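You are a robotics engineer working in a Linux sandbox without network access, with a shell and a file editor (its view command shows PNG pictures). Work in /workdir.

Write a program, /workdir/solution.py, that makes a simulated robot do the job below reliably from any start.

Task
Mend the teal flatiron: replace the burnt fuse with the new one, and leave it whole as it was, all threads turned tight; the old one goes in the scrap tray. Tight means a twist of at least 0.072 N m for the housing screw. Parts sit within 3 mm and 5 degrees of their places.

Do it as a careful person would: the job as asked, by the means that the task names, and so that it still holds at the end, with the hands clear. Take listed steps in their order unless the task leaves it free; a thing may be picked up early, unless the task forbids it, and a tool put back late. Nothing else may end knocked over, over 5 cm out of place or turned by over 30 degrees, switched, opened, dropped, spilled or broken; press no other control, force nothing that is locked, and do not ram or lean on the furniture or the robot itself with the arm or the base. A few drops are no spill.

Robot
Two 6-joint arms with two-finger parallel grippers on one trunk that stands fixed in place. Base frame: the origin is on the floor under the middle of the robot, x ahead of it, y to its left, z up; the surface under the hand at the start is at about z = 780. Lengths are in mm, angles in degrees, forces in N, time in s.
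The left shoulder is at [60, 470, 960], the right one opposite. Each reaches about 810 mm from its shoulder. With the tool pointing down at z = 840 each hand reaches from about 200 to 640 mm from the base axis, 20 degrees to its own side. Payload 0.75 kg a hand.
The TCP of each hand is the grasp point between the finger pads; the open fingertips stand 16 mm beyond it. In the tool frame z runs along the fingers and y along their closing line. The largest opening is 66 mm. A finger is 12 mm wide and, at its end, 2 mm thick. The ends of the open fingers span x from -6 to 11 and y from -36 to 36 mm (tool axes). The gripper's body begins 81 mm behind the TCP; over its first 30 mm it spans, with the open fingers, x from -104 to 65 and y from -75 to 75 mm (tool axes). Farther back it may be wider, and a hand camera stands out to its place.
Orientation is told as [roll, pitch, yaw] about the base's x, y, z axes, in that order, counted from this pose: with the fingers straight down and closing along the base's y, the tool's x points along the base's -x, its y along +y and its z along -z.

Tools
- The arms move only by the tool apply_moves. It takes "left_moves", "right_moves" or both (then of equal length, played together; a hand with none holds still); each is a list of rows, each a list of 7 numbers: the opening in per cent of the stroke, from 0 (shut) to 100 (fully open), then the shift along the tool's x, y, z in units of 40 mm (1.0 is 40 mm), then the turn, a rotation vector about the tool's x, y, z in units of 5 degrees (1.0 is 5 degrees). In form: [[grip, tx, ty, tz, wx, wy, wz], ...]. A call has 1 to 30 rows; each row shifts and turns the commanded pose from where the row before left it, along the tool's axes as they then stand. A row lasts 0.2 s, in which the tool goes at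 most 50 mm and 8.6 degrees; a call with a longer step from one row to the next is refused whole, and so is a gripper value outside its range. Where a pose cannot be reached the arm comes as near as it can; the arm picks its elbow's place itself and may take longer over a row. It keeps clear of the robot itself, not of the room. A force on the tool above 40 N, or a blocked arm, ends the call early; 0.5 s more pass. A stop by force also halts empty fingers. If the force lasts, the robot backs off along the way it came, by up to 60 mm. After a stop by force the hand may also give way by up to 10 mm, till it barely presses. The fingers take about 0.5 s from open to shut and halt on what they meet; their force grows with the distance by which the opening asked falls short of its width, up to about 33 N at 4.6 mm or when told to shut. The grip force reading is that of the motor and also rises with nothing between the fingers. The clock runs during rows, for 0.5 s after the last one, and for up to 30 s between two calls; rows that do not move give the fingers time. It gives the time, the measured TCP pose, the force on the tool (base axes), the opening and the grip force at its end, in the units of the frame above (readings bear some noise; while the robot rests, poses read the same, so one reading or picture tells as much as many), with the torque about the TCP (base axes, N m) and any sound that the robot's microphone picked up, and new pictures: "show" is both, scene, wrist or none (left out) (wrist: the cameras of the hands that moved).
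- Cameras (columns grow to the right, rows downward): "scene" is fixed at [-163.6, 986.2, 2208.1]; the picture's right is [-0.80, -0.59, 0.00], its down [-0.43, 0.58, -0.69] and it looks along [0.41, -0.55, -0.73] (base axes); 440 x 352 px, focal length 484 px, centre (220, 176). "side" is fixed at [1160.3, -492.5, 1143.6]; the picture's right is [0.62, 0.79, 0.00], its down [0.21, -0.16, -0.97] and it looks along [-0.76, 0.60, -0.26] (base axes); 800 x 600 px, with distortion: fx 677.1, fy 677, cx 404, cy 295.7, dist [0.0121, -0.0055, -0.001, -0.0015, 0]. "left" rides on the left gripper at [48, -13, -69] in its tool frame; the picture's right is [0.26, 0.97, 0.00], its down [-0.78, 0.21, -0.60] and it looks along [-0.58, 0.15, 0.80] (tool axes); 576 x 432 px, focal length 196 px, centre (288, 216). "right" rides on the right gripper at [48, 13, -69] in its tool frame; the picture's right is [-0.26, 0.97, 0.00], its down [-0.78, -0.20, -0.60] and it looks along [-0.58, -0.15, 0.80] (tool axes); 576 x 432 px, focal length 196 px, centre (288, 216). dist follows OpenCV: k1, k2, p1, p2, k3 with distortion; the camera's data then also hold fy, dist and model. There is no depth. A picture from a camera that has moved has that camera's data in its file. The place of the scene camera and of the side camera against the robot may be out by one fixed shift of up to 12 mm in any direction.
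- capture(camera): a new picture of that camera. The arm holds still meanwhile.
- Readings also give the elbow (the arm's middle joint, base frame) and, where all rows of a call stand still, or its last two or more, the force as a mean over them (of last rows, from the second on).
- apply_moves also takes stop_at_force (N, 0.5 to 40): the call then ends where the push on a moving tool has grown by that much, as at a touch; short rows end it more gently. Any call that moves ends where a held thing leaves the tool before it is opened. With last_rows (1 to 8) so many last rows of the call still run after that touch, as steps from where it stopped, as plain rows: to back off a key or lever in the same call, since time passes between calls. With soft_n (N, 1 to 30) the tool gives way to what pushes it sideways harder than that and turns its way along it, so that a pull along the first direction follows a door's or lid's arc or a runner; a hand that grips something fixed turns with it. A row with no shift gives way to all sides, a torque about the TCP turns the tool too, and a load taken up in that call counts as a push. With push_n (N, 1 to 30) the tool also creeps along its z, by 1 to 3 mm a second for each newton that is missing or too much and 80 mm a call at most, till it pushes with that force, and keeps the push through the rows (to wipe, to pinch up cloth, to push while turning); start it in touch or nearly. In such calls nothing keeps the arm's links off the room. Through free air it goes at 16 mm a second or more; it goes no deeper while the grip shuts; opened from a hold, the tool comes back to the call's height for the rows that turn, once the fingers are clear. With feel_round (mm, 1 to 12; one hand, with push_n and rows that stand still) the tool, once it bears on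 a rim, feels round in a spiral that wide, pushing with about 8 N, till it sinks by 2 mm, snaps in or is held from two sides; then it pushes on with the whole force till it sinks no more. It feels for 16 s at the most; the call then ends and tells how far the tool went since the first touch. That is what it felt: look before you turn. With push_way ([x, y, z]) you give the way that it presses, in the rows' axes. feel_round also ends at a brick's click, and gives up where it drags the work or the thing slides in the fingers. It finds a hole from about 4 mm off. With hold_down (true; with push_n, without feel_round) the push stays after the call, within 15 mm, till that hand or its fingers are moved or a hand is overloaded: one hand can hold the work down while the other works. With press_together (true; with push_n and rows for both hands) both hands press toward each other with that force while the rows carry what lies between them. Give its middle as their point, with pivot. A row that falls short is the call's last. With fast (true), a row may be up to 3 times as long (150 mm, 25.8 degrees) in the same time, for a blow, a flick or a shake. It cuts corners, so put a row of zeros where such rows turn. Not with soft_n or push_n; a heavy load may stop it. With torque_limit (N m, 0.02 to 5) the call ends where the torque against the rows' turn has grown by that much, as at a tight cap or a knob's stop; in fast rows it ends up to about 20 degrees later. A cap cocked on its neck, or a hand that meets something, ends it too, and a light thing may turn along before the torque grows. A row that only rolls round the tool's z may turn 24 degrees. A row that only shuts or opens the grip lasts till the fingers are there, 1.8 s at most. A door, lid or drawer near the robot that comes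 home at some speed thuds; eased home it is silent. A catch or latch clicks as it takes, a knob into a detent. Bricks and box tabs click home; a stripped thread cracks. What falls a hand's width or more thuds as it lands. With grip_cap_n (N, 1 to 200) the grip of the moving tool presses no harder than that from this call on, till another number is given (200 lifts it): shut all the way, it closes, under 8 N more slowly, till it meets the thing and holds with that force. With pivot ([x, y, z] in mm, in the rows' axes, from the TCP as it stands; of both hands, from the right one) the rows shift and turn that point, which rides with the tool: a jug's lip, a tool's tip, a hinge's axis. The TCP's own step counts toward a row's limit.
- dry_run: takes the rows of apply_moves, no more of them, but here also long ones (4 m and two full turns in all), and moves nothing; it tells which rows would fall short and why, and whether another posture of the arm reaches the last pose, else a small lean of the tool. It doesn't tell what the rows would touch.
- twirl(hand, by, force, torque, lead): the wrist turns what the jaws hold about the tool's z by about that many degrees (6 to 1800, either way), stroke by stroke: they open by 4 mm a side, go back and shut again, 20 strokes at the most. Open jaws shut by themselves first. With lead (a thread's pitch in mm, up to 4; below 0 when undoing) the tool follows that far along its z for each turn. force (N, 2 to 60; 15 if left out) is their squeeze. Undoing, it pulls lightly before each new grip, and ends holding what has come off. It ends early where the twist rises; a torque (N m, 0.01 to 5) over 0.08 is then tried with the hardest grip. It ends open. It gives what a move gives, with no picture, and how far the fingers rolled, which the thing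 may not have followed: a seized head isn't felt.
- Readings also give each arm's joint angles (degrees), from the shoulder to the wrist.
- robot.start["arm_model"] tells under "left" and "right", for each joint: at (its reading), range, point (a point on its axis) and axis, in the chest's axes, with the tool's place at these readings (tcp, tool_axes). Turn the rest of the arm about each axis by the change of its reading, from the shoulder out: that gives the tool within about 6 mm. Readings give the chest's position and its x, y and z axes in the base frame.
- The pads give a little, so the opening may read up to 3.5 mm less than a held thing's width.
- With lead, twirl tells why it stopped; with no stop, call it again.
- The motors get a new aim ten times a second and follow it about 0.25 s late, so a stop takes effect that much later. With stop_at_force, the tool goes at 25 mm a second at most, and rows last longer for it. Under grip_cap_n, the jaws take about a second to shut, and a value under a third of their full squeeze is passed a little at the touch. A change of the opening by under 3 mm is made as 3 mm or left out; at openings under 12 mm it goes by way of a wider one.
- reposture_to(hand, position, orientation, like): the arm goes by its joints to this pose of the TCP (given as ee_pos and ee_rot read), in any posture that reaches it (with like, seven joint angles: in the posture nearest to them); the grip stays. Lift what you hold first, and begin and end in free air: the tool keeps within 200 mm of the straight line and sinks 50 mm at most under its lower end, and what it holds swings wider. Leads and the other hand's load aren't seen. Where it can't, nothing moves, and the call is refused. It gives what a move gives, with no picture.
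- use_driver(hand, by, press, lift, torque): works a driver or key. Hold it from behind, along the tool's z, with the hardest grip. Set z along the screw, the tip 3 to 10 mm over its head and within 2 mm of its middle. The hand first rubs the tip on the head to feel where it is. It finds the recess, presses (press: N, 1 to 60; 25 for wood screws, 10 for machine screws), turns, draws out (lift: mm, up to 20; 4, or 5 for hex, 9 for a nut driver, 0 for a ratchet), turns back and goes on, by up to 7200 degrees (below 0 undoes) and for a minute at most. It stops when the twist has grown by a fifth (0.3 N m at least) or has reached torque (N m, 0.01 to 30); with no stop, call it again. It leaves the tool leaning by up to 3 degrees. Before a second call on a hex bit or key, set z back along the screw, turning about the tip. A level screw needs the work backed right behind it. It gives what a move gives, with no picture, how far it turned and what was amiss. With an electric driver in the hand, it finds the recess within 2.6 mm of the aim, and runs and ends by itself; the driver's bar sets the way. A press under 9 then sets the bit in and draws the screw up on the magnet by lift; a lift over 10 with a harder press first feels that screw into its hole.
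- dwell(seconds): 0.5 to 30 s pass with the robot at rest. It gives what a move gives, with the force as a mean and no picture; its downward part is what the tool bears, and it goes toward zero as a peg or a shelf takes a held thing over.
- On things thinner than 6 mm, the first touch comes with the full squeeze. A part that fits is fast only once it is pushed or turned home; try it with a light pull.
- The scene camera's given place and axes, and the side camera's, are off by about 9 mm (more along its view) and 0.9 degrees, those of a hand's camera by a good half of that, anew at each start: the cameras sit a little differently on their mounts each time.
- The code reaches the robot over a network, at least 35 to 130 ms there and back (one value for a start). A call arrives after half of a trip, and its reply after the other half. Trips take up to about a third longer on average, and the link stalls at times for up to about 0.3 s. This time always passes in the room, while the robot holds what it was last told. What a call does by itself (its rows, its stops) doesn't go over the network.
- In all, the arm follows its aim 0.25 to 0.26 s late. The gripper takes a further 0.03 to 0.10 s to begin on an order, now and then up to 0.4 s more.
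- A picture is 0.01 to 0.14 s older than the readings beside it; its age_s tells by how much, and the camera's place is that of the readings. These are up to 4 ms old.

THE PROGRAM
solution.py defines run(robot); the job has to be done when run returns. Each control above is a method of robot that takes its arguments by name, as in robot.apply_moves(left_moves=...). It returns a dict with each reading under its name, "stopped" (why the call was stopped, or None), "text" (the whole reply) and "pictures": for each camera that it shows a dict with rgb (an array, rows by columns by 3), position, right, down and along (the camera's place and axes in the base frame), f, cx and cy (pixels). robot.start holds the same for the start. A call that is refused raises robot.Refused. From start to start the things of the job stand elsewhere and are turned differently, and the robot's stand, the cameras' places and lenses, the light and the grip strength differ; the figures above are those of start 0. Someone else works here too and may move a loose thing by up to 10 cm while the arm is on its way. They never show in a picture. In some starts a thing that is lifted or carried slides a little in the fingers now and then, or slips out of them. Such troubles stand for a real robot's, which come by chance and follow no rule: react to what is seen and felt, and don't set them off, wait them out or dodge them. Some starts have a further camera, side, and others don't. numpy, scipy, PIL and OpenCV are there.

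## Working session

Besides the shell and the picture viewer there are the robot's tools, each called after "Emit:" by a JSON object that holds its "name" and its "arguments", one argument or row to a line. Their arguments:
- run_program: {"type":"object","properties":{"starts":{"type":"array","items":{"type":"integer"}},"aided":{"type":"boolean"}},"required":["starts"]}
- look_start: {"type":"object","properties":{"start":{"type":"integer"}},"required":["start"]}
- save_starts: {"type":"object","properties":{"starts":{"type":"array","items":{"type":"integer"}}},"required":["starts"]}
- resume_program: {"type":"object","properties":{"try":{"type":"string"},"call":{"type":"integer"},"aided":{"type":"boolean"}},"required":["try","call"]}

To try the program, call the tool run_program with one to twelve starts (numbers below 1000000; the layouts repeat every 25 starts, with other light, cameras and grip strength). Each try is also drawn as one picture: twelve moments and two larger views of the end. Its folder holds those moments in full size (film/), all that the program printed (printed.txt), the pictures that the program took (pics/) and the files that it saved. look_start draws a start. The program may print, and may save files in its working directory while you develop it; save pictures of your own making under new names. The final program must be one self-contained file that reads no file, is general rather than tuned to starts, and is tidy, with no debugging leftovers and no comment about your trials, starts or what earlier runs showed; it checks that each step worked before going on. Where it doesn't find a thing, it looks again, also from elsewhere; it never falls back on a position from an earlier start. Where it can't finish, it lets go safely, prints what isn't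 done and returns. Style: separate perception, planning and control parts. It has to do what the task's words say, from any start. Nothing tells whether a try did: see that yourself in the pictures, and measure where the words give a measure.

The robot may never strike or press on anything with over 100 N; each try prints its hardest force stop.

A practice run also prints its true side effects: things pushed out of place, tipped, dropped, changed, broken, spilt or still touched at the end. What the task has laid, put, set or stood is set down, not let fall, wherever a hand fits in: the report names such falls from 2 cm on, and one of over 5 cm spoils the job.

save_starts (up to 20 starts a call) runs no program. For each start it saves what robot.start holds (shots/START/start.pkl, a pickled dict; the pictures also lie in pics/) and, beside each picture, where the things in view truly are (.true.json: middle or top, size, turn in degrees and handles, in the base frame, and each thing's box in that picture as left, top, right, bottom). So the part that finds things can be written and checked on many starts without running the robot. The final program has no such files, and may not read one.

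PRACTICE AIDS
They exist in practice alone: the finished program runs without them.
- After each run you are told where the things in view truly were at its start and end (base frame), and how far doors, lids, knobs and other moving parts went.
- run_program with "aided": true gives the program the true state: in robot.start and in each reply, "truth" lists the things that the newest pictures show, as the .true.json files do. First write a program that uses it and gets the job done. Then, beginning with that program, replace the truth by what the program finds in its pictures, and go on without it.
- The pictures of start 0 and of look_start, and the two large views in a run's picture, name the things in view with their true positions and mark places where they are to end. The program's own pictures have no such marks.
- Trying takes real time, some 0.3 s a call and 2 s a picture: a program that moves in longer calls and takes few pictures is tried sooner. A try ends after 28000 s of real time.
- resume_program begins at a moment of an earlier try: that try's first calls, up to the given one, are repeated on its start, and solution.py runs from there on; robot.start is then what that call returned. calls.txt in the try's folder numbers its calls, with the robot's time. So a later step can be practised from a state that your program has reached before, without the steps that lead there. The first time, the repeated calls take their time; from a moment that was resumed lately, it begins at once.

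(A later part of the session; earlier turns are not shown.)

View /workdir/v/m.png

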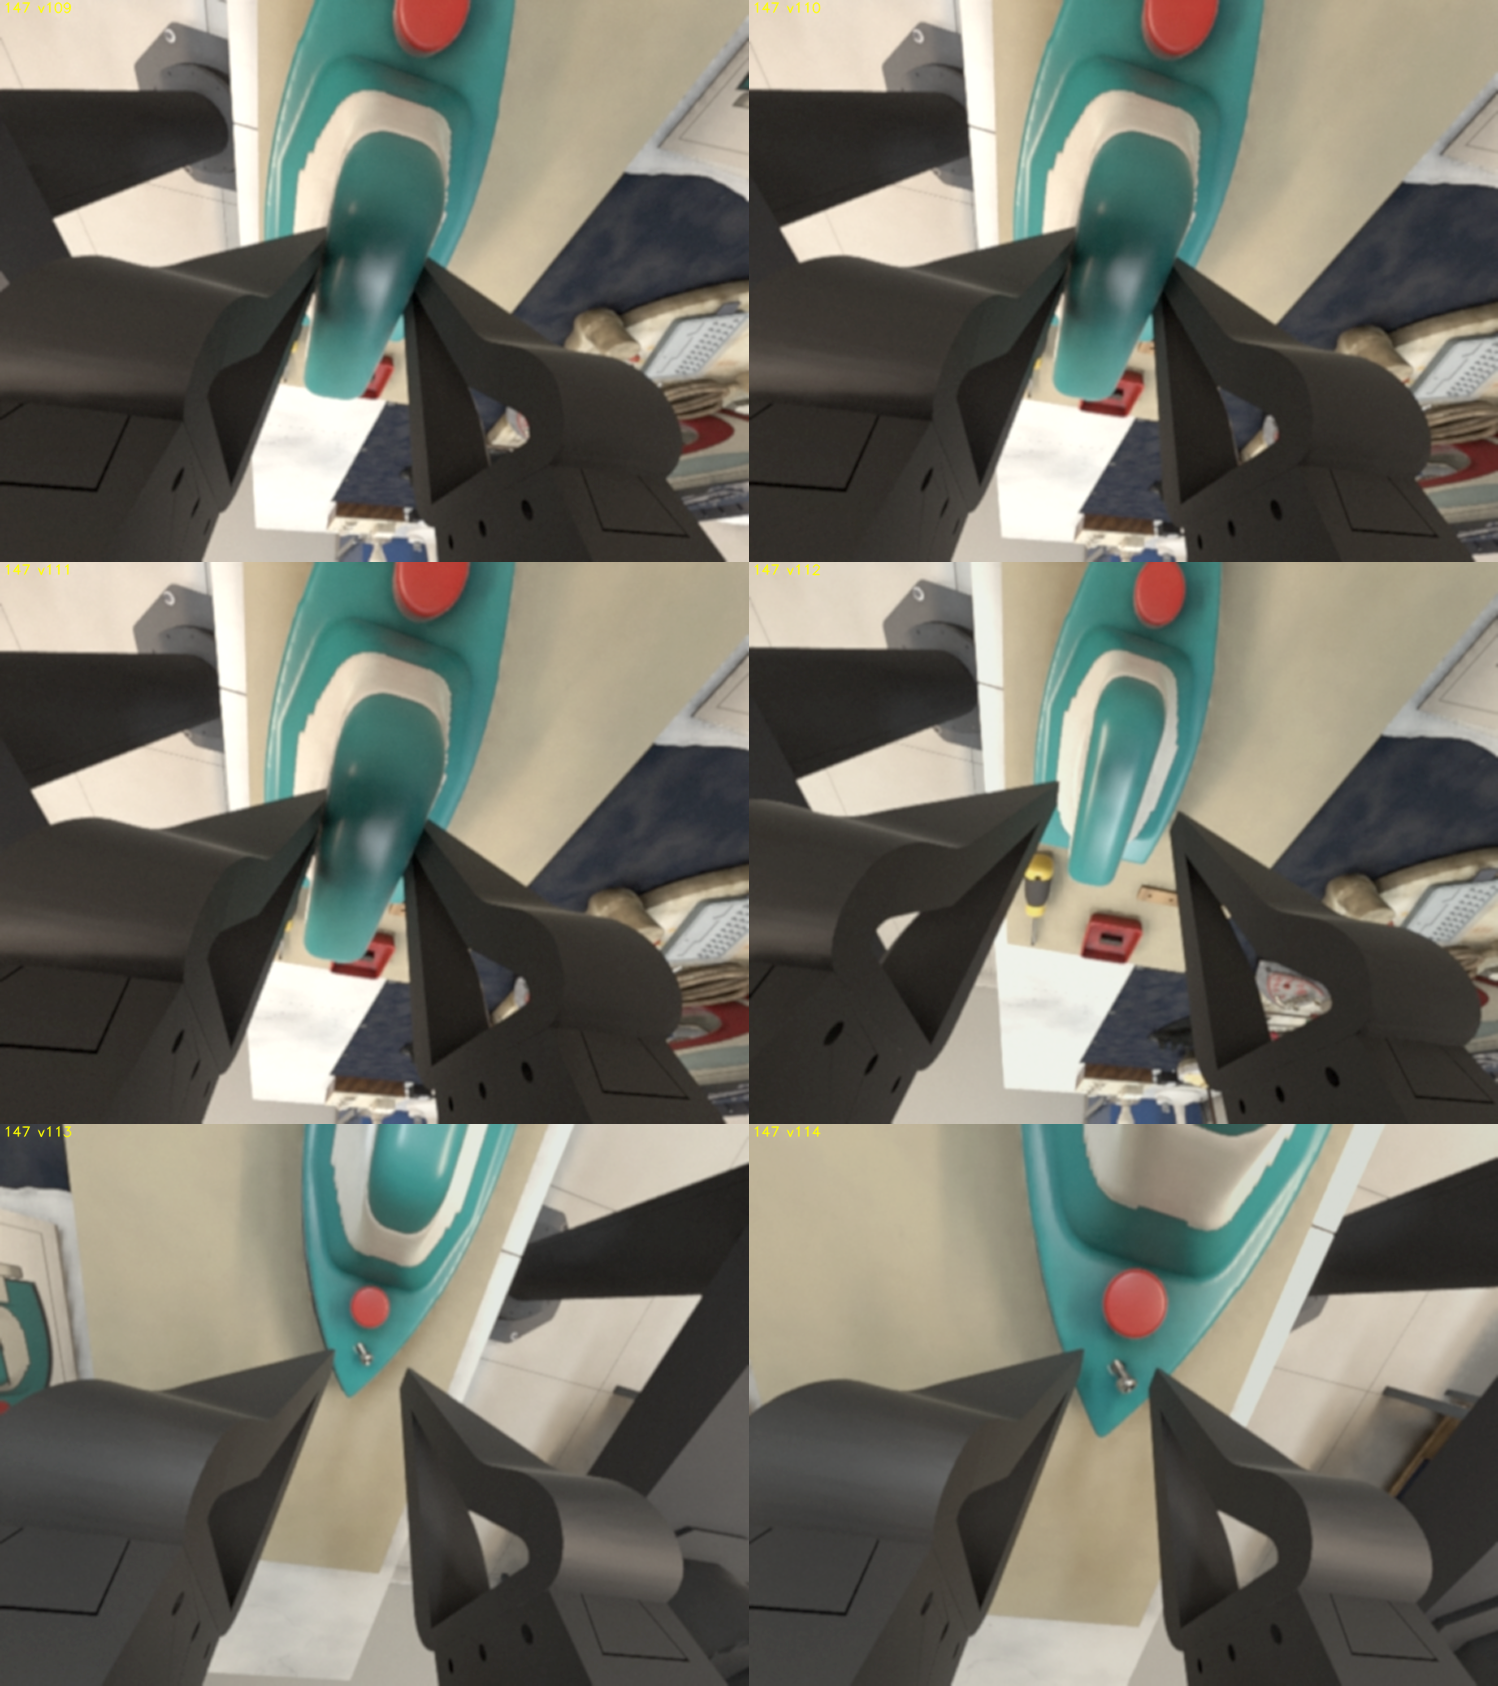

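```bash
cd /workdir; for n in 125 127 129 130 133 135 147; do echo "-- $n"; awk '/== put the housing on/{f=1} /== turn the nose/{f=0} f' runs/058_start$n/log.txt | grep -E "settle|thread|<sink|<carry|weigh" | tail -7 | sed -e 's/  */ /g' | cut -c1-200; awk '/== turn the nose/{f=1} f' runs/058_start$n/log.txt | grep -E " head " | head -1; awk '/== turn the rear screw/{f=1} f' runs/058_start$n/log.txt | grep -E " head " | head -1; done
```

```text
-- 125
1379.2 687 <thread [453.3 16.4 945.7] e[-1. -0.8 -6.7 0.7 0.4 0.1] F[ 6.5 -6.4 -1. ] tz -0.049 gap 29.4 focus e[-2. 0.6 -5.7 0.7 0.4 0.1] 
1380.2 688 <sink [-2.55,False] [455.1 14.6 938.8] e[ 0.7 -2.5 -2.6 0.6 0.2 0.1] F[-3.3 2.8 -2.2] tz 0.003 gap 29.4 
1380.2 689 <weigh_up [-0.1 0. 0.1 0. 0. -0.1] F[-3.3 2.8 -2.2] 
1380.2 690 <weigh_up [-0.1 0. 0. 0. -0. 0. ] F[-3.3 2.8 -2.2] 
1394.8 703 <settle [454.1 16.2 920.8] e[-0.6 -0.4 -1.5 0.1 -0.2 0.1] F[ 3.3 -3.5 -2.7] tz 0.015 gap 29.4 focus e[-0.3 -0.3 -1.5 0.1 -0.2 0.1] 
1395.9 704 <thread [453.6 17.4 914.4] e[-0.7 0.5 -4.8 0.5 0.2 -0. ] F[-1. 2.1 -1. ] tz 0.045 gap 29.4 focus e[-1. 1.1 -4.8 0.5 0.2 -0. ] 
1400.0 708 <sink [0.72,True] [455.6 16.1 912.3] e[ 1.3 -0.8 0.7 0.4 0.2 0.2] F[ 4.7 -1.4 9.5] tz -0.011 gap 29.4 
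1419.4  722  head [0.2 0.5] in tool [-2.6 -0.3 25. ]
1750.9  870  head [-0.7 -0.7] in tool [-5.3 -0.9 23.4]
-- 127
1457.8 807 <thread [355.5 -39.1 947.4] e[ 0.2 -0.5 -7.1 1. 0.5 0.1] F[-1.7 2.4 -2.4] tz -0.053 gap 29.5 focus e[-0.9 1.4 -5.8 1. 0.5 0.1] 
1458.7 808 <sink [-7.03,False] [356.9 -40. 936.5] e[ 1.6 -1.4 -7. 1.5 0.8 0.1] F[-4.6 7.6 -4.5] tz 0.017 gap 29.5 
1458.7 809 <weigh_up [ 0.6 -0. -0. 0. 0.2 -0. ] F[-4.6 7.6 -4.5] 
1458.7 810 <weigh_up [ 0.1 0. -0. -0. 0. -0. ] F[-4.6 7.6 -4.5] 
1467.5 818 <settle [355.8 -38.5 924.9] e[ 0.1 -0.1 0.7 0.1 0. -0.1] F[-0.9 1. -5.4] tz -0.005 gap 29.5 focus e[ 0.1 0.1 0.7 0.1 0. -0.1] 
1468.5 819 <thread [355.7 -38.3 916.8] e[ 0.3 -0.4 -4.4 0.7 0.3 -0.1] F[0.1 0.7 1.7] tz 0.015 gap 29.5 focus e[-0.1 0.6 -4.3 0.7 0.3 -0.1] 
1471.4 822 <sink [1.89,True] [356.1 -38.7 915.4] e[ 0.7 -0.7 1.9 0.8 0.4 -0. ] F[-4.1 8.2 9.1] tz -0.003 gap 29.5 
1489.8  836  head [0.5 0.5] in tool [-4.4 -0.3 25.6]
1940.9 1102  head [-0.4 -0.1] in tool [-4.  -1.8 26.3]
-- 129
1297.2 697 <thread [404.9 14.9 940.4] e[ 0.1 0.4 -9.7 1.3 0.5 0.1] F[-2.5 3.3 -3.2] tz 0.015 gap 29.4 focus e[-1. 2.7 -8. 1.3 0.5 0.1] 
1298.2 698 <sink [-6.23,False] [405.8 12. 932.9] e[ 1. -2.5 -6.2 1.2 0.5 0. ] F[-3.7 4.6 -3.8] tz 0.008 gap 29.4 
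1298.2 699 <weigh_up [-0.1 -0.1 0.1 0.1 -0. 0. ] F[-3.7 4.6 -3.8] 
1298.2 700 <weigh_up [ 0.2 -0. -0. 0. 0. -0. ] F[-3.7 4.6 -3.8] 
1312.1 713 <settle [405.7 14.2 923.1] e[ 0.5 0.2 3.3 -0.2 -0.2 0.1] F[ 1.5 0. -3.8] tz 0.002 gap 29.4 focus e[ 0.7 -0.1 3.3 -0.2 -0.2 0.1] 
1313.1 714 <thread [405.2 13.7 913.9] e[ 0.3 -0.9 -2.9 0.2 0.3 -0.1] F[ 0.5 -0.5 2.1] tz 0.020 gap 29.4 focus e[-0. -0.6 -2.9 0.2 0.3 -0.1] 
1316.1 717 <sink [0.84,True] [406.3 14.1 910. ] e[ 1.4 -0.4 0.8 0.3 0.3 -0.1] F[-3.4 7.3 8.6] tz 0.049 gap 29.4 
1333.5  730  head [-0.4 -0.1] in tool [-4.9  1.1 25.9]
1730.7  928  head [-4.9  5. ] in tool [ 1.  -5.5 26.9]
-- 130
1500.5 891 <thread [351.4 109.3 946.1] e[ 0.4 -1.1 -4.5 0.6 0.2 -0.1] F[ 0.6 -0.2 -0.4] tz -0.009 gap 29.6 focus e[ 0.1 0.1 -3.7 0.6 0.2 -0.1] 
1502.5 893 <sink [-2.55,False] [351.8 109. 937. ] e[ 0.9 -1.4 -2.6 1.1 0.5 -0.1] F[-1.3 2.4 -3.1] tz -0.030 gap 29.6 
1502.5 894 <weigh_up [ 0. -0. -0. 0. -0. -0.] F[-1.3 2.4 -3.1] 
1502.5 895 <weigh_up [ 0. -0. 0. 0. 0. -0.] F[-1.3 2.4 -3.1] 
1510.5 902 <settle [351.4 109.9 920.1] e[-0.1 0.1 -0.1 -0.2 -0. -0.1] F[ 0.4 0.4 -1.3] tz -0.020 gap 29.6 focus e[-0. -0.2 -0.2 -0.2 -0. -0.1] 
1511.4 903 <thread [350.7 110.1 915.1] e[-0.4 -0.3 -2.1 0.2 0.4 -0.1] F[-0.2 1.1 1.1] tz 0.010 gap 29.6 focus e[-0.8 -0.1 -2.1 0.2 0.4 -0.1] 
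1515.5 907 <sink [0.49,True] [352.3 110.3 910. ] e[ 1.3 -0.1 0.5 0.5 0.3 -0.2] F[-4.1 7.8 11.3] tz 0.172 gap 29.6 
1533.7  921  head [-0.1  0.5] in tool [-4.6  0.2 26.4]
2096.0 1215  head [-0.4  0.2] in tool [-4.2 -0.8 25.2]
-- 133
1627.6 933 <thread [504.8 117.5 940.2] e[ 0. -1.1 -10.9 1. 0.8 -0. ] F[-6.4 4.8 -4.5] tz 0.024 gap 29.4 focus e[-1.4 0.7 -9.6 1. 0.8 -0. ] 
1627.6 933 <sink [0.09,False] [504.8 117.5 940.2] e[ 0. -1.1 0.1 1. 0.8 -0. ] F[-6.4 4.8 -4.5] tz 0.024 gap 29.4 
1627.6 934 <weigh_up [-0.1 0.1 -0.1 -0. -0.1 -0.1] F[-6.4 4.8 -4.5] 
1627.6 935 <weigh_up [-0. 0. 0. -0. -0. -0.] F[-6.4 4.8 -4.5] 
1633.4 940 <settle [505.2 118.5 920.9] e[ 0.1 0.4 0.2 -0.1 0.1 -0.1] F[ 5. -3.3 -3.8] tz -0.001 gap 29.4 focus e[-0.1 0.3 0.2 -0.1 0.1 -0.1] 
1634.3 941 <thread [504.8 118.8 910.9] e[ 0. 0.4 -6.8 0.6 0.9 -0.1] F[-8.5 6.7 -1.4] tz 0.067 gap 29.4 focus e[-1. 1.2 -6.7 0.6 0.9 -0.1] 
1636.2 943 <sink [0.20,True] [505.5 118.9 910.2] e[0.8 0.4 0.2 0.6 0.8 0.1] F[-6.2 6.9 9. ] tz 0.007 gap 29.4 
1653.1  956  head [0.2 0.2] in tool [-3.6  0.9 26.1]
2066.7 1178  head [-1.  -0.4] in tool [-4.8 -0.5 22. ]
-- 135
1304.9 706 <thread [354.6 9. 944.2] e[ 2.7 -3. -8.2 1.1 0.8 0.2] F[-4.5 6.3 -4.7] tz 0.032 gap 29.4 focus e[ 1. -0.9 -6.7 1.1 0.8 0.2] 
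1308.0 709 <sink [-0.09,False] [355. 7.1 941.3] e[ 3.1 -4.9 -0.1 -0.3 -0.1 0.2] F[ 4.8 -7.5 -0.7] tz 0.009 gap 29.4 
1308.0 710 <weigh_up [ 0.1 -0. -0. 0. 0. -0. ] F[ 4.8 -7.5 -0.7] 
1308.0 711 <weigh_up [-0. 0. 0. -0. -0. 0.] F[ 4.8 -7.5 -0.7] 
1318.4 720 <settle [352.1 11.7 921.4] e[-0.1 0.1 -0.7 0.1 -0.1 0.1] F[ 3.8 -5. -2.9] tz -0.020 gap 29.4 focus e[ 0. 0.2 -0.7 0.1 -0.1 0.1] 
1319.4 721 <thread [351.7 12.8 914.4] e[-0.2 0.7 -4.8 0.7 0.4 0.1] F[-3.5 5.6 -1.6] tz -0.029 gap 29.4 focus e[-0.7 1.6 -4.6 0.7 0.4 0.1] 
1322.5 724 <sink [0.59,True] [351.8 9.7 912. ] e[-0. -2.4 0.6 0.2 0.2 0. ] F[-2.4 3.2 10.5] tz 0.021 gap 29.4 
1340.8  737  head [-0.4  0.5] in tool [-3.3  0.2 25.8]
2001.3 1103  head [0.5 0.2] in tool [-4.7 -0.5 25.9]
-- 147
1855.7 925 <thread [505.5 158.4 942.4] e[-0.6 0.2 -5. 0.6 0.8 -0.2] F[ 0.2 -1.1 -0.7] tz 0.029 gap 27.9 focus e[-1.7 1.4 -4.2 0.6 0.8 -0.2] 
1856.7 926 <sink [-1.90,False] [506.8 157.9 934.5] e[ 0.8 -0.3 -1.9 1. 1. 0.2] F[-5.4 3.8 -3.3] tz -0.012 gap 27.9 
1856.7 927 <weigh_up [-0. -0. 0. 0. -0. -0.] F[-5.4 3.8 -3.3] 
1856.7 928 <weigh_up [ 0.1 -0. -0. 0. 0. 0. ] F[-5.4 3.8 -3.3] 
1861.6 932 <settle [506.6 158.2 917.3] e[ 0. 0.3 0.1 -0. 0.1 -0. ] F[ 0. 0.5 -3.9] tz -0.030 gap 27.9 focus e[-0.1 0.2 0.1 -0. 0.1 -0. ] 
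1862.6 933 <thread [506.2 158.5 908.4] e[ 0.2 0.2 -5.7 0.5 0.9 -0. ] F[-2.4 2.1 -0.9] tz 0.023 gap 27.9 focus e[-1. 0.8 -5.6 0.5 0.9 -0. ] 
1863.6 934 <sink [1.52,True] [506.9 157.9 907.9] e[ 0.8 -0.5 1.5 0.4 0.7 0.2] F[-2.5 1.6 8.9] tz -0.071 gap 27.9 
1881.5  947  head [-4.6  4.4] in tool [-5.8  5.8 23.5]
```

```bash
cd /workdir; for f in runs/05[578]_*/log.txt; do n=$(grep -n "slipped from" $f | head -3 | cut -d: -f1); for k in $n; do echo "--- $f"; sed -n "$((k-9)),$((k+7))p" $f | grep -v -e sight -e resync -e TEXT | sed -e 's/  */ /g; s/; the commanded pose.*one//' | cut -c1-210; done; done
```

```text
--- runs/057_start112/log.txt
1454.2 858 VIEW 118 left 
1454.2 858 <settle [405.2 350.8 847.1] e[ 0.3 -0.7 0.4 -0.1 -0.5 -0.1] F[ 0.2 -0.1 2.5] tz 0.040 gap 41.9 
1458.6 862 <sink [0.48,False] [405.3 351.8 829.2] e[0.4 0.3 0.5 0.3 0.5 0.1] F[-0.2 0.6 1.7] tz -0.040 gap 41.9 
1458.6 862 <settle [405.3 351.8 829.2] e[0.4 0.3 0.5 0.3 0.5 0.1] F[-0.2 0.6 1.7] tz -0.040 gap 41.9 
1460.0 863 <grip [0,3] [405.3 351.9 829.1] F[-2.6 0.2 4.3] tz -0.054 gap 27.1 
1461.7 864 !! [] stopped in row 5 (left hand): the held thing left the tool F [ 0.5 0. -2.9]
1461.7 864 >lost
1462.5 865 ** Mishap the skirt slipped from the fingers
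1462.5 865 == put the skirt on wall 2532
1462.5 865 >bring skirt [[410.3 132.2 788.4] y90.0 t0.4] [[ 0.3 -0.3 62. ]]
1462.5 865 <carry [move(grip(left lean 0 w 27.3 hd -0) -> [410.3 132.2 788.4] y90.0 t0.4),True] 
1462.5 865 >pick skirt grip(left lean 0 w 27.3 hd -0)
1462.5 865 >close_on skirt grip(left lean 0 w 27.3 hd -0)
1465.6 867 <travel left [405.3 352.6 874.9] e[ 1.3 -0.8 -0.8 -0.2 -0.4 -0. ] F[ 0.5 -0.4 -0.4] tz 0.010 gap 42.1 
1465.6 868 VIEW 119 left skirt [420, 354, 810] y0.0 t0
--- runs/058_start127/log.txt
1318.2 695 <settle [459.3 133.5 837.7] e[-0.5 0.6 -2.4 0.2 0.1 0. ] F[ 1.1 -1.4 -1.1] tz -0.040 gap 45.1 
1321.1 698 <sink [-1.15,False] [459. 133.1 821. ] e[-0.8 0.1 -1.1 0.4 0.3 -0.1] F[-2.6 1. 0.2] tz -0.030 gap 45.1 
1323.1 700 <settle [460.2 133. 822.5] e[ 0.4 0. 0.4 0.3 0.2 -0. ] F[ 0.8 -0.6 -2.7] tz 0.010 gap 45.1 
1324.5 701 <grip [0,3] [460.2 133.1 822.9] F[ 2. -1.8 -0.6] tz 0.019 gap 32.9 
1327.1 703 <back_off [459.1 134.5 869.7] F[-0.6 0.5 -4. ] tz -0.011 gap 32.9 
1327.1 703 <pick [459.1 134.5 869.7] F[-0.6 0.5 -4. ] tz -0.011 gap 32.9 
1329.1 704 !! [] stopped in row 4 (left hand): the held thing left the tool F [ 2.5 -2.7 0.9]
1329.1 704 >lost
1329.8 705 ** Mishap the tank slipped from the fingers
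1329.8 705 == put the tank on wall 2060
1329.8 705 >bring tank [[353.9 -17.9 788.7] y91.1 t0.1] [[ 0.1 0.1 40. ]]
1329.8 705 <carry [move(grip(left lean 0 w 32.5 hd -0) -> [353.9 -17.9 788.7] y91.1 t0.1),True] 
1329.8 705 >pick tank grip(left lean 0 w 32.5 hd -0)
1329.8 705 >close_on tank grip(left lean 0 w 32.5 hd -0)
1333.0 707 <travel left [453.8 124.8 865. ] e[ 0.3 0.8 -1.8 0.1 -0. 0.2] F[-2.4 2. -0.3] tz -0.010 gap 45.1 
1333.0 708 VIEW 86 left tank [469, 123, 807] y31.0 t0
--- runs/058_start127/log.txt
1402.9 760 <settle [483.7 310.5 901.4] e[ 0.4 0.3 -0.7 -0.1 0.1 0.1] F[0. 0.1 2.5] tz -0.005 gap 45.1 
1406.0 763 <sink [0.01,False] [481.7 310.7 884.1] e[-1.6 0.6 0. 0.1 0.4 -0. ] F[ 1.2 -0.2 1.1] tz -0.003 gap 45.1 
1407.0 764 <settle [482.9 309.7 884.4] e[-0.4 -0.4 0.3 -0.1 -0.1 0. ] F[ 0.7 -0.8 1.1] tz 0.021 gap 45.1 
1408.4 765 <grip [0,3] [482.9 309.9 884.2] F[ 0.8 -0.2 4.5] tz -0.086 gap 29.5 
1410.9 767 <back_off [480.8 310.2 930. ] F[-0.7 -0.2 -4.2] tz -0.001 gap 29.5 
1410.9 767 <pick [480.8 310.2 930. ] F[-0.7 -0.2 -4.2] tz -0.001 gap 29.5 
1413.7 768 !! ['heard: thud'] stopped in row 7 (left hand): the held thing left the tool F [ 3. -1.8 1.8]
1413.7 768 >lost
1414.5 769 ** Mishap the housing slipped from the fingers
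1414.5 769 == put the housing on wall 2138
1414.5 769 >bring housing [[354.1 -18. 789.6] y91.2 t0.4] [[ 0.3 -0.1 54. ]]
1414.5 769 <carry [move(grip(left lean 14 w 29.5 hd -0) -> [354.1 -18. 789.6] y91.2 t0.4),True] 
1414.5 769 >pick housing grip(left lean 14 w 29.5 hd -0)
1414.5 769 >close_on housing grip(left lean 14 w 29.5 hd -0)
1417.8 771 <travel left [437. 205.5 928.7] e[-0.8 0.3 -0.2 -0.2 0.1 0.1] F[-0.2 0.4 -0.1] tz 0.005 gap 46.1 
1417.8 772 VIEW 95 left housing [438, 262, 846] y164.0 t0| screw [360, 284, 821] y156.0 t0| needle [385, 277, 823] y151.0 t27
--- runs/058_start135/log.txt
1131.2 555 VIEW 75 left 
1131.2 555 <settle [457.4 257.4 846.5] e[-0.5 -0.5 -0.7 -0.3 -0.1 -0.1] F[ 1.1 -0.8 1.5] tz 0.010 gap 42.1 
1135.5 559 <sink [-0.49,False] [457. 258.5 828.7] e[-0.9 0.6 -0.5 0.3 0.7 0.1] F[-1.3 2.5 0.6] tz 0.001 gap 42.1 
1137.6 561 <settle [458.1 257.6 828.6] e[ 0.2 -0.4 -0.5 0.1 0.4 -0.2] F[ 0.6 -0.5 -1.9] tz 0.001 gap 42.1 
1139.0 562 <grip [0,3] [458.2 257.6 829. ] F[ 1.7 -0.9 -0.6] tz -0.010 gap 27.3 
1141.5 564 !! [] stopped in row 6 (left hand): the held thing left the tool F [ 0.1 0.8 -2.5]
1141.5 564 >lost
1142.3 565 ** Mishap the skirt slipped from the fingers
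1142.3 565 == put the skirt on wall 1818
1142.3 565 >bring skirt [[349.7 34. 789.3] y90.5 t0.5] [[ 0.5 0.3 62. ]]
1142.3 565 <carry [move(grip(left lean 0 w 27.3 hd -0) -> [349.7 34. 789.3] y90.5 t0.5),True] 
1142.3 565 >pick skirt grip(left lean 0 w 27.3 hd -0)
1142.3 565 >close_on skirt grip(left lean 0 w 27.3 hd -0)
1145.1 567 <travel left [458.3 257.6 875.5] e[ 0.9 -0.5 -1. -0.1 -0.1 0.1] F[-0.8 1.4 -0.5] tz 0.040 gap 42.1 
1145.1 568 VIEW 76 left skirt [480, 273, 811] y30.0 t0
--- runs/058_start137/log.txt
 925.7 406 <settle [411.7 113. 911.2] e[ 0.1 0.3 -0.4 0.4 0.5 -0.1] F[-0.2 1.2 -0.3] tz 0.010 gap 45.9 
 927.0 407 <grip [0,3] [411.7 113.2 911. ] F[0.6 0.5 5.1] tz 0.021 gap 29.5 
 927.0 407 >draw_out housing grip(left lean 0 w 29.5 hd -0)
 929.2 409 VIEW 59 left housing [402, 133, 888] y91.0 t1| screw [405, 25, 863] y12.0 t1| screw [402, 214, 865] y-118.0 t1| needle [403, 187, 855] y95.0 t1| soleplate [405, 119, 822] y91.0 t0
 929.2 409 <weigh_up [ 0.6 -0.2 -0.4 0.8 -0.6 -0.2] F[ 0.6 0. -4.6] 
 931.0 410 !! [] stopped in row 6 (left hand): the held thing left the tool F [ 0.2 0.3 -2.1]
 931.0 410 >lost
 931.7 411 ** Mishap the housing slipped from the fingers
 931.7 411 == take the housing off wall 1607
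 934.5 413 <travel left [408.5 113.4 960.7] e[-0.7 -0.1 -1.1 0.3 0.5 -0.1] F[-0.1 -0.6 -0.5] tz -0.000 gap 45.5 
 934.5 414 VIEW 60 left housing [404, 132, 874] y90.0 t0| screw [408, 24, 857] y23.0 t37| screw [404, 214, 855] y-133.0 t0| needle [403, 186, 844] y104.0 t4
 934.5 414 seek housing False
 934.5 414 >search housing [408.9 133.9 833.5]
 939.5 416 <travel left [ 360.9 241.5 1028.7] e[ 1.4 -1.4 0.4 -0.1 -0.4 -0.1] F[ 1.2 -1.9 -0.1] tz 0.020 gap 65.5 
--- runs/058_start148/log.txt
 872.4 392 <settle [364. 69.7 913.1] e[-0.1 -0.3 -1. -0.1 0.3 0. ] F[-2.4 2.8 -0.3] tz -0.011 gap 45.7 
 873.7 393 <grip [0,3] [364.4 69.9 912.9] F[-3.8 4.3 0.8] tz -0.049 gap 29.5 
 873.7 393 >draw_out housing grip(left lean 0 w 29.5 hd -0)
 875.9 395 VIEW 53 left housing [353, 86, 889] y92.0 t1| screw [356, -22, 864] y-106.0 t1| screw [351, 166, 866] y-178.0 t1| needle [352, 139, 856] y96.0 t0| soleplate [355, 70, 822] y91.0 t0
 875.9 395 <weigh_up [ 0.6 -0.2 -1.4 0.3 -0.1 0.1] F[-0.6 0.5 -5.9] 
 877.9 396 !! [] stopped in row 7 (left hand): the held thing left the tool F [-0.4 -0.2 -1.8]
 877.9 396 >lost
 878.6 397 ** Mishap the housing slipped from the fingers
 878.6 397 == take the housing off wall 1498
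 881.7 399 <travel left [ 362.8 72.2 1004.7] e[-0.4 0.5 0.5 0.1 0.1 -0.1] F[ 0. -0.2 0.4] tz 0.060 gap 45.7 
 881.7 400 VIEW 54 left housing [354, 84, 874] y92.0 t0| screw [357, -26, 856] y-109.0 t32| screw [353, 163, 856] y-174.0 t31| needle [353, 138, 843] y111.0 t0
 881.7 400 seek housing False
 881.7 400 >search housing [362.4 92. 835.9]
 886.1 402 <travel left [ 411.9 198.8 1029. ] e[ 0.8 -1. -1.8 -0.1 -0.1 -0.2] F[-1.3 1.1 -1.1] tz 0.010 gap 65.9 
```

```bash
cd /workdir; cat dev/plans.py; cat dev/allplans.sh; cat dev/ed.py; cat dev/build.sh; cat dev/e46.py; cat dev/mk2.sh; wc -l dev/mock.py
```

```text
"""planner only: python3 dev/plans.py starts... -> v/plans.png"""
import sys,os
os.environ['OMP_NUM_THREADS']='1'; os.environ['OPENBLAS_NUM_THREADS']='1'
starts=[int(a) for a in sys.argv[1:]]; src=open('/workdir/dev/mock.py').read().split('M=Mock()')[0]; ims=[]
for n in starts:
    sys.argv=['',str(n)]; exec(src); M=Mock(); J=_J[0]=Job(_Counted(M)); B=J.bench; Pn=J.planner; t0=time.time()
    J.iron.pose=B.board.pose=M.iron.copy(); J.tray.pose=M.tray.pose; heel,housing,tank,skirt,old,new,needle=J.parts.values(); new.pose=M.parts['new fuse'].pose
    B.loose=[J.tray,new]; B.map.bare[:]=True; B.map.bare[[0,-1]]=B.map.bare[:,[0,-1]]=True
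    for t in [J.iron,*B.loose,*M.extra]: B.map.bare&=~B.map.covered(t,6)
    out=[]; seq=[heel,housing,tank,skirt]; G=lambda g:'%s%d%s'%(g.arm.side[0].upper(),g.lean,'s' if g.hold.width<12 else '')
    V=lambda arm,T,o:'' if Pn.vantage(arm,J.iron,T,o) is not None else '!VANT'
    def H(part,g):
        if not part.anchors or part in B.loose: return V(g.arm,(part if part in B.loose else J.iron).pose@g.pose,g.hold.opening)
        if not g.helper: return '(NOHOLD)'
        p=g.helper[0],J.iron.pose@g.helper[1]
        o='(x%.0f l%.0f%s)'%(apply(inverse(J.iron.pose)@p[1],(0,0,TIP_Z))[0],np.degrees(np.arccos(-p[1][2,2])),V(p[0],p[1],20))
        B.hands=[Thing([OTHER_HAND],p[1])]; o+=V(g.arm,J.iron.pose@g.pose,g.hold.opening); B.hands=[]; return o
    def off(part): part.pose=J.iron.pose; J.iron.shapes=[s for s in J.iron.shapes if s not in part.shapes]; B.loose.append(part)
    for k,part in enumerate(seq):
        if k==1:
            g=[next(Pn.steadied_first(needle,Pn.first_grips(needle)))]; out.append('needle '+(G(g[0])+H(needle,g[0]) if g else 'NONE'))
            J.iron.shapes=[LOOSE_NEEDLE if s is NEEDLE else s for s in J.iron.shapes if s not in HEADS.values()]; housing.shapes=[HOUSING,LOOSE_NEEDLE]
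            for e in SCREWS: s=Pn.stance(e); out.append(e+' '+(s and '%s l%d t%d s%.0f%s'%(s.arm.side[0].upper(),s.lean,s.toward,s.swing,V(s.arm,stance_pose(s,J.iron.pose),28)) or 'NONE'))
        m=Pn.parking(seq[k:],[old,new])
        if not m: out.append(part.name+' NONE'); break
        out.append(part.name[:4]+' '+G(m.grip)+H(part,m.grip)); off(part); part.pose=m.pose
    else:
        floor=J.tray.pose[2,3]+TRAY_FLOOR
        for part,goals,way in((old,[B.laid(old,J.tray.place,heading(J.tray.pose)+y,floor) for y in range(0,360,30)],Pn.LIFT),(new,new.seats(J.iron.pose),Pn.way_out(new))):
            o=part.name[:3]
            for _ in range(3):
                m,direct=Pn.carry(part,goals,way)
                if not m: o+=' NONE'; break
                o+=' '+G(m.grip)+H(part,m.grip)
                if part not in B.loose: off(part)
                if not(direct and part is new): part.pose=m.pose
                if direct: break
            out.append(o)
    print(n,M.iron[:2,3].astype(int),' | '.join(out),'%.0fs'%(time.time()-t0),flush=True)
    im=np.full((150,300,3),255,np.uint8)
    for t in [B.board,*B.others(),*M.extra]:
        c=apply(inverse(M.iron)@t.pose,t.corners)[:,:2]; h=cv2.convexHull(np.int32(np.c_[150-c[:,0]/3,100+c[:,1]/3])); col=t.solids[0].colour[::-1]; cv2.fillPoly(im,[h],col)
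    cv2.putText(im,'%d %s'%(n,M.iron[:2,3].astype(int)),(5,14),0,.45,(0,0,0)); ims.append(im)
ims+=[ims[0]*0]*(-len(ims)%4); cv2.imwrite('/workdir/v/plans%d.png'%starts[0],np.vstack([np.hstack(ims[i:i+4]) for i in range(0,len(ims),4)]))
cd /workdir; (timeout 550 python3 dev/plans.py 0 1 2 3 4 5 8 > /tmp/p1 2>&1 &  timeout 550 python3 dev/plans.py 10 12 16 17 22 23 > /tmp/p2 2>&1; wait); cat /tmp/p1 /tmp/p2
def edit(p,*pairs):
    s=open(p).read()
    for a,b in pairs:
        assert s.count(a)==1,(p,a[:60],s.count(a)); s=s.replace(a,b)
    open(p,'w').write(s)
def between(p,a,b,new):
    s=open(p).read(); assert s.count(a)==1,(a,s.count(a)); i=s.index(a); j=s.index(b,i+1); open(p,'w').write(s[:i]+new+s[j:])
#!/bin/bash
# build.sh [extra dev files...]: solution.py = src/*.py + extras
cd /workdir; cat src/*.py "$@" > solution.py; python3 -m py_compile solution.py && wc -l solution.py

def run(robot):
    _J[0]=Job(_Counted(robot)); A=_J[0].arms[1]; A.resync(); np.set_printoptions(precision=2)
    goal=np.array([30.,24,41,16,71,114]); q0=A.q.copy()
    A.opening=13.5; A.follow(list(np.linspace(q0,goal,30))); A.resync()
    def test(name,f,n=12):
        A.resync(); Q=[];F=[];P=[]; t=_T[0]
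        try:
            for k in range(n): f(k); Q.append(A.q.copy()); F.append(A.force[0]); P.append(A.pose[2,3])
        except robot.Refused as e: log(name,'refused',e); return
        Q=np.array(Q); log(name.ljust(16),'dt %.1f'%((_T[0]-t)/n),'sd',Q.std(0)[:5],'Fsd %.1f'%np.std(F),'z',(np.array(P)-P[0]).round(1))
    row=lambda g,r=0:[g,0,0,0,0,0,r]
    S=lambda k:45*(-1)**k
    test('roll2',lambda k:A.send([row(13.5,S(k)/2)]*2+[row(13.5)]))
    test('fast2',lambda k:A.send([row(13.5,S(k)/2)]*2+[row(13.5)],fast=True))
    test('fast1',lambda k:A.send([row(13.5,S(k))]+[row(13.5)],fast=True))
    test('still',lambda k:A.send([row(13.5)]*3))
    test('dwell',lambda k:A.take(A.robot.dwell(seconds=1)))
    st=lambda n:([row(13.5)]+[row(13.5,-45/n)]*n+[row(13.5),row(5.5)]+[row(5.5,45/n)]*n+[row(5.5)])
    test('fast strokes',lambda k:A.send(st(2)*3,fast=True))
    test('strokes',lambda k:A.send(st(2)*3))
    test('torque strokes',lambda k:A.send(st(2)*3,torque_limit=3))
    def tw(k):
        A.take(A.robot.twirl(hand='right',by=S(k),force=10))
    test('twirl',tw)
#!/bin/bash
# mock runs, two at a time; prints a digest
cd /workdir; printf '%s\n' "$@" | xargs -P2 -I{} sh -c 'timeout 900 python3 dev/mock.py {} > /tmp/m_$(echo {} | cut -d" " -f1) 2>&1'
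for a in "$@"; do n=${a%% *}; echo "--- $a"; cut -c1-200 /tmp/m_$n | tail -8; grep -e '== end' -e '\*\*' -e 'MOCK [oesuj]' mock/$n/log.txt | cut -c1-230 | sed 's/np.float64//g;s/: True//g' | tail -${TAIL:-12}; done
121 dev/mock.py
```

```bash
cd /workdir; cat dev/mock.py; cat dev/lib.py
```

```text
"""kinematic mock: python3 dev/mock.py START [until] -> mock/START/log.txt"""
import sys,os,pickle,json,glob
os.environ['OMP_NUM_THREADS']='1'; os.environ['OPENBLAS_NUM_THREADS']='1'
N=int(sys.argv[1]); os.makedirs('/workdir/mock/%d'%N,exist_ok=True); os.chdir('/workdir/mock/%d'%N)
for _f in sorted(glob.glob('/workdir/src/*.py'))+['/workdir/dev/trace.py']+os.environ.get('EXTRA','').split(): exec(compile(open(_f).read(),_f,'exec'))
cv2.setNumThreads(1)
rng=np.random.default_rng(N)
EVENTS=[a for a in sys.argv[2:] if ':' in a]
_UNTIL=next((a for a in sys.argv[2:] if ':' not in a),None)
class MArm: pass
class Mock:
    class Refused(Exception): pass
    def __init__(s):
        st=pickle.load(open('/workdir/shots/%d/start.pkl'%(N%25),'rb')); s.t=0
        T={}
        for c in ('scene','left','right','side'):
            f='/workdir/shots/%d/pics/000_%s.true.json'%(N%25,c)
            if os.path.exists(f):
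                for t in json.load(open(f))['things']: T.setdefault(t['name'],t)
        X,Y,_=T['black skirt']['centre']; s.iron=frame((X,Y,792),turn([0,0,90])); s.home=s.iron.copy()
        s.parts=iron_parts(); s.seated={k:k!='new fuse' for k in s.parts}
        def lay(th,t): return frame((t['centre'][0],t['centre'][1],792),turn([0,0,t['yaw']]))@frame(-np.r_[th.middle[:2],th.foot])
        f=s.parts['new fuse']; f.pose=lay(f,T['new fuse'])
        s.tray=Thing([TRAY],np.eye(4)); s.tray.pose=lay(s.tray,T['scrap tray'])
        s.extra=[Thing([Shape(Solid((40,40,44),box((-100,0),16,(0,31))),Solid(STEEL,box((0,100),3,(5,11))))],np.eye(4)),Thing([Shape(Solid(BROWN,box((-30,30),18,(0,8))))],np.eye(4))]
        s.extra[0].pose=lay(s.extra[0],T.get('cross screwdriver',{'centre':(X-55,Y-280),'yaw':-90})); s.extra[1].pose=lay(s.extra[1],{'centre':(X+130,Y-198),'yaw':90})
        s.table=Thing([Shape(Solid((40,45,65),box((-900,900),(-600,400),(-30,-12))))],s.home)
        s.out={'rear':0.0,'nose':0.0}; s.held=None; s.arms={}; s.sounds=[]; s.needle_in=True; s.worst={}
        for side in('left','right'):
            a=MArm(); a.side=side; a.chain=Chain(st['arm_model'][side],np.array([0,0,960.]))
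            a.q=a.chain.joints_of(st[side+'_joint angles']); a.cmd=a.chain.forward(a.q); p=a.pic=st['pictures'][side]
            cam=frame(p['position'],Rotation.from_matrix(np.array([p['right'],p['down'],p['along']]).T).as_matrix())
            a.cal=Calibration(a.chain,inverse(pose_of_reading(st[side+'_ee_pos'],st[side+'_ee_rot']))@cam); a.cal.values=rng.normal(size=21)*Calibration.SPREAD*.7
            a.gap=a.opening=66.; a.fz=0; a.on=None; a.free=a.q.copy(); s.arms[side]=a
        s.start=dict(st); s.start.update(s.reply())
    def reply(s,stopped=None):
        r={'stopped':stopped,'time_s':round(s.t,1),'text':''.join('heard: %s\n'%x for x in s.sounds)}; s.sounds=[]
        for k,a in s.arms.items():
            p=a.chain.forward(a.q); j=np.zeros(7); j[Chain.USED]=a.q*a.chain.signs
            r.update({k+'_ee_pos':p[:3,3].round(1).tolist(),k+'_ee_rot':Rotation.from_matrix(p[:3,:3]@TOOL_DOWN).as_euler('xyz',degrees=True).round(1).tolist(),k+'_joint angles':j.round(1).tolist(),
                k+'_force':(rng.normal(size=3)*.6+(0,0,a.fz)).round(1).tolist(),k+'_ft_torque':[0,0,0],k+'_finger_gap':round(a.gap,1),k+'_finger_force':0.})
        return r
    def body(s):
        return Thing([SOLEPLATE]+[p.shapes[0] for k,p in s.parts.items() if s.seated[k] and (k!='needle' or s.seated['housing'])],s.iron)
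    def things(s):
        h=s.parts['housing']; top=s.iron if s.seated['housing'] else h.pose
        return [s.body(),s.tray,*s.extra]+[p for k,p in s.parts.items() if not s.seated[k]]+([] if s.seated['housing'] else [Thing([NEEDLE],top)])+[Thing([HEADS[e]],raised(top,np.clip(o/360*.8,0,5))) for e,o in s.out.items()]
    def capture(s,camera):
        a=s.arms[camera]; v=View(a.pic,a.cal,a.q,a.gap); px=v.pixel_grid(1)
        d,c,l,o=cast(v.eye,v.rays(px),s.things()+v.fingers+[Thing([BOARD],s.home),s.table]); c=c*l[:,None]; c[o<0]=170
        im=cv2.GaussianBlur(c.reshape(576,432,3).transpose(1,0,2).astype(np.float32),(0,0),.6)*(1.05,1,.93)+rng.normal(size=(432,576,3))*2
        s.t+=.1; truth=[{'name':'soleplate','centre':apply(s.iron,(0,0,0)).round(1).tolist(),'yaw':round(heading(s.iron),1),'tilt':0}]+[{'name':k,'centre':p.place.round(1).tolist(),'yaw':round(heading(p.pose),1),'tilt':0} for k,p in s.parts.items() if not s.seated[k]]
        return {'pictures':{camera:dict(a.pic,rgb=im.clip(0,255).astype(np.uint8))},'truth':truth}
    def support(s,part,pose):
        """height of the part's origin at which it bears, and the seat if it is that"""
        for seat in part.seats(s.iron):
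            d=np.linalg.norm((apply(pose,part.middle)-apply(seat,part.middle))[:2]); yaw=abs(offset(pose,seat)[5])
            if d<5 and yaw<20 or d<14 and part.size>50 and yaw<20:
                ok=(d<1.2 and yaw<(4 if part.size<50 else 1.2)) or s.inside
                s.inside=ok and pose[2,3]<seat[2,3]+part.gates[0].height-.2
                return (seat[2,3],seat) if ok else (seat[2,3]+part.gates[0].height,None)
        s.inside=False
        return 792-part.foot+(TRAY_FLOOR if np.linalg.norm((apply(pose,part.middle)-s.tray.place)[:2])<45 else 0),None
    def step(s,a):
        if a.chain.stretch(a.cmd)>a.chain.upper+a.chain.fore-.2: log('MOCK unreachable command',a.chain.stretch(a.cmd))
        c=a.chain.solve(a.cmd); c[5]=a.q[5]+wrap(c[5]-a.q[5]); neg=Arm.LEADS[1].copy(); neg[1]+=Arm.SHOULDER_LOAD*np.hypot(*(a.cmd[:2,3]-a.chain.shoulder[:2]))/500
        if (c<a.chain.low).any() or (c>a.chain.high).any(): log('MOCK joint limit',c)
        n=rng.normal(size=6)*Arm.JUMP*.5; before=a.cal.tool(a.q)
        a.free=np.where(c-a.free>Arm.LEADS[0],c-Arm.LEADS[0]+abs(n),np.where(c-a.free<neg,c-neg-abs(n),a.free)); tool=a.cal.tool(a.free); depth=0
        tip=apply(inverse(s.iron)@tool,TIP_CORNERS); mid=tip.mean(0)
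        if s.held and s.held[0] is a:
            _,part,g=s.held; pose=tool@g; z,seat=s.support(part,pose); depth=z-pose[2,3]
        elif s.seated['housing']:
            if any(np.hypot(mid[0]-x,mid[1])<12 for x in SCREWS.values()): depth=DECK-tip[:,2].min()
            if -80<mid[0]<10 and abs(mid[1])<9 and a.gap<10: depth=HANDLE_TOP-tip[:,2].min()
            if np.hypot(mid[0]-NEEDLE_X,mid[1])<6 and a.gap<15: depth=NEEDLE.high[2]+2*(not s.needle_in)-tip[:,2].min()
        a.fz=1.6*max(depth,0); a.q=a.cal.joints(raised(tool,depth)) if depth>0 else a.free.copy(); tool=a.cal.tool(a.q)
        if s.held and s.held[0] is a: part.pose=tool@g
        if a.on in s.out: s.out[a.on]=np.clip(s.out[a.on]-turn_of(before[:3,:3].T@tool[:3,:3])[2]*.8,-13,6.2*360)
        if a.opening>a.gap:
            a.on=None; a.gap=a.opening
            if s.held and s.held[0] is a:
                s.held=None; z,seat=s.support(part,part.pose); log('MOCK release',part.name,'fall %.1f'%(part.pose[2,3]-z),'seated' if seat is not None else '')
                if seat is not None: s.seated[part.name]=True
                else: part.pose=frame(np.r_[part.place[:2],z+part.foot],turn([0,0,heading(part.pose)]))@frame(-np.r_[part.middle[:2],part.foot])
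        elif a.opening<a.gap and a.on is None:
            a.gap=a.opening
            for e,x in SCREWS.items():
                h=apply(inverse(tool)@s.iron,(x,0,DECK+1.6+max(s.out[e],0)/450))
                if s.seated['housing'] and abs(h[1])<4 and -3.5<h[0]<9 and h[2]<19 and tip[:,2].min()<DECK+3+s.out[e]/450 and a.opening<7.5: a.on=e; a.gap=7.5
            for k,p in s.parts.items():
                pose=s.iron if s.seated[k] else p.pose
                for h in p.holds:
                    d=apply(inverse(tool)@pose,h.touch)-(PAD_X,0,h.depth); across=abs((inverse(pose)@tool)[1,1])>.7
                    if a.on is None and np.linalg.norm(d)<5 and a.opening<h.width and (across==(h.headings[0]==0) or k=='needle'):
                        log('MOCK grasp',k,d); a.on=k; a.gap=h.width
                        if k=='needle': s.needle_in=False; s.sounds.append('pop'); continue
                        if k=='housing' and min(s.out.values())<6.19*360: log('MOCK screws not free',s.out)
                        s.sounds+=['pop']*(s.seated[k] and k in('heel rest','burnt fuse')); s.inside=s.seated[k]; s.seated[k]=False; p.pose=pose; s.held=a,p,inverse(tool)@pose@frame(rng.normal(size=3)*.3*(not s.inside))
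        load=[s.held[1]] if s.held and s.held[0] is a and not s.inside else []
        obst=[t for t in s.things() if not(s.held and t is s.held[1]) and t.shapes[0] not in HEADS.values()]
        key=tuple((tool[:3,3]//8).tolist())
        if key not in s.worst:
            c=s.worst[key]=clearance(hand_of(tool,a.gap),obst,3); c2=clearance(load,[t for t in obst if t.shapes!=[NEEDLE]],3)
            if c<-2.5 or c2<-2.5 and a.fz==0: log('MOCK overlap hand %.1f load %.1f at'%(c,c2),tool[:3,3])
    def apply_moves(s,left_moves=None,right_moves=None,push_n=None,**k):
        a=s.arms['left' if left_moves else 'right']; rows=np.array(left_moves or right_moves); assert 1<=len(rows)<=30
        for r in rows:
            assert 0<=r[0]<=100.0001 and np.linalg.norm(r[1:4])*40<=50 and np.linalg.norm(r[4:])*5<=(24 if not r[1:6].any() else 8.6),r
            a.opening=r[0]*.66; a.cmd=a.cmd@frame(r[1:4]*40,turn(r[4:]*5)); s.step(a); s.t+=.2
        if push_n and a.fz>0:
            if s.held and s.inside and s.held[1].snap and push_n>=s.held[1].snap: s.sounds.append('snap')
            if not s.held and not s.needle_in: s.needle_in=True; s.sounds.append('snap')
        s.t+=.6
        if k.get('torque_limit') and a.on in s.out and s.out[a.on]<-5: a.cmd=a.chain.forward(a.q); a.free=a.q.copy(); return s.reply('the torque grew')
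        return s.reply()
    def reposture_to(s,hand,position,orientation,like):
        a=s.arms[hand]; a.cmd=pose_of_reading(position,orientation); a.free=a.q.copy(); s.step(a); s.t+=.8; return s.reply()
M=Mock(); _SAVE_PICS=True
run(M)
log('MOCK end',M.seated,M.out,'needle',M.needle_in,'old fuse from tray',M.parts['burnt fuse'].place-M.tray.place)
import sys,pickle,glob,json,os,time
for _f in sorted(glob.glob('/workdir/src/*.py')): exec(compile(open(_f).read(),_f,'exec'))
np.set_printoptions(precision=1,suppress=True,linewidth=180)
```

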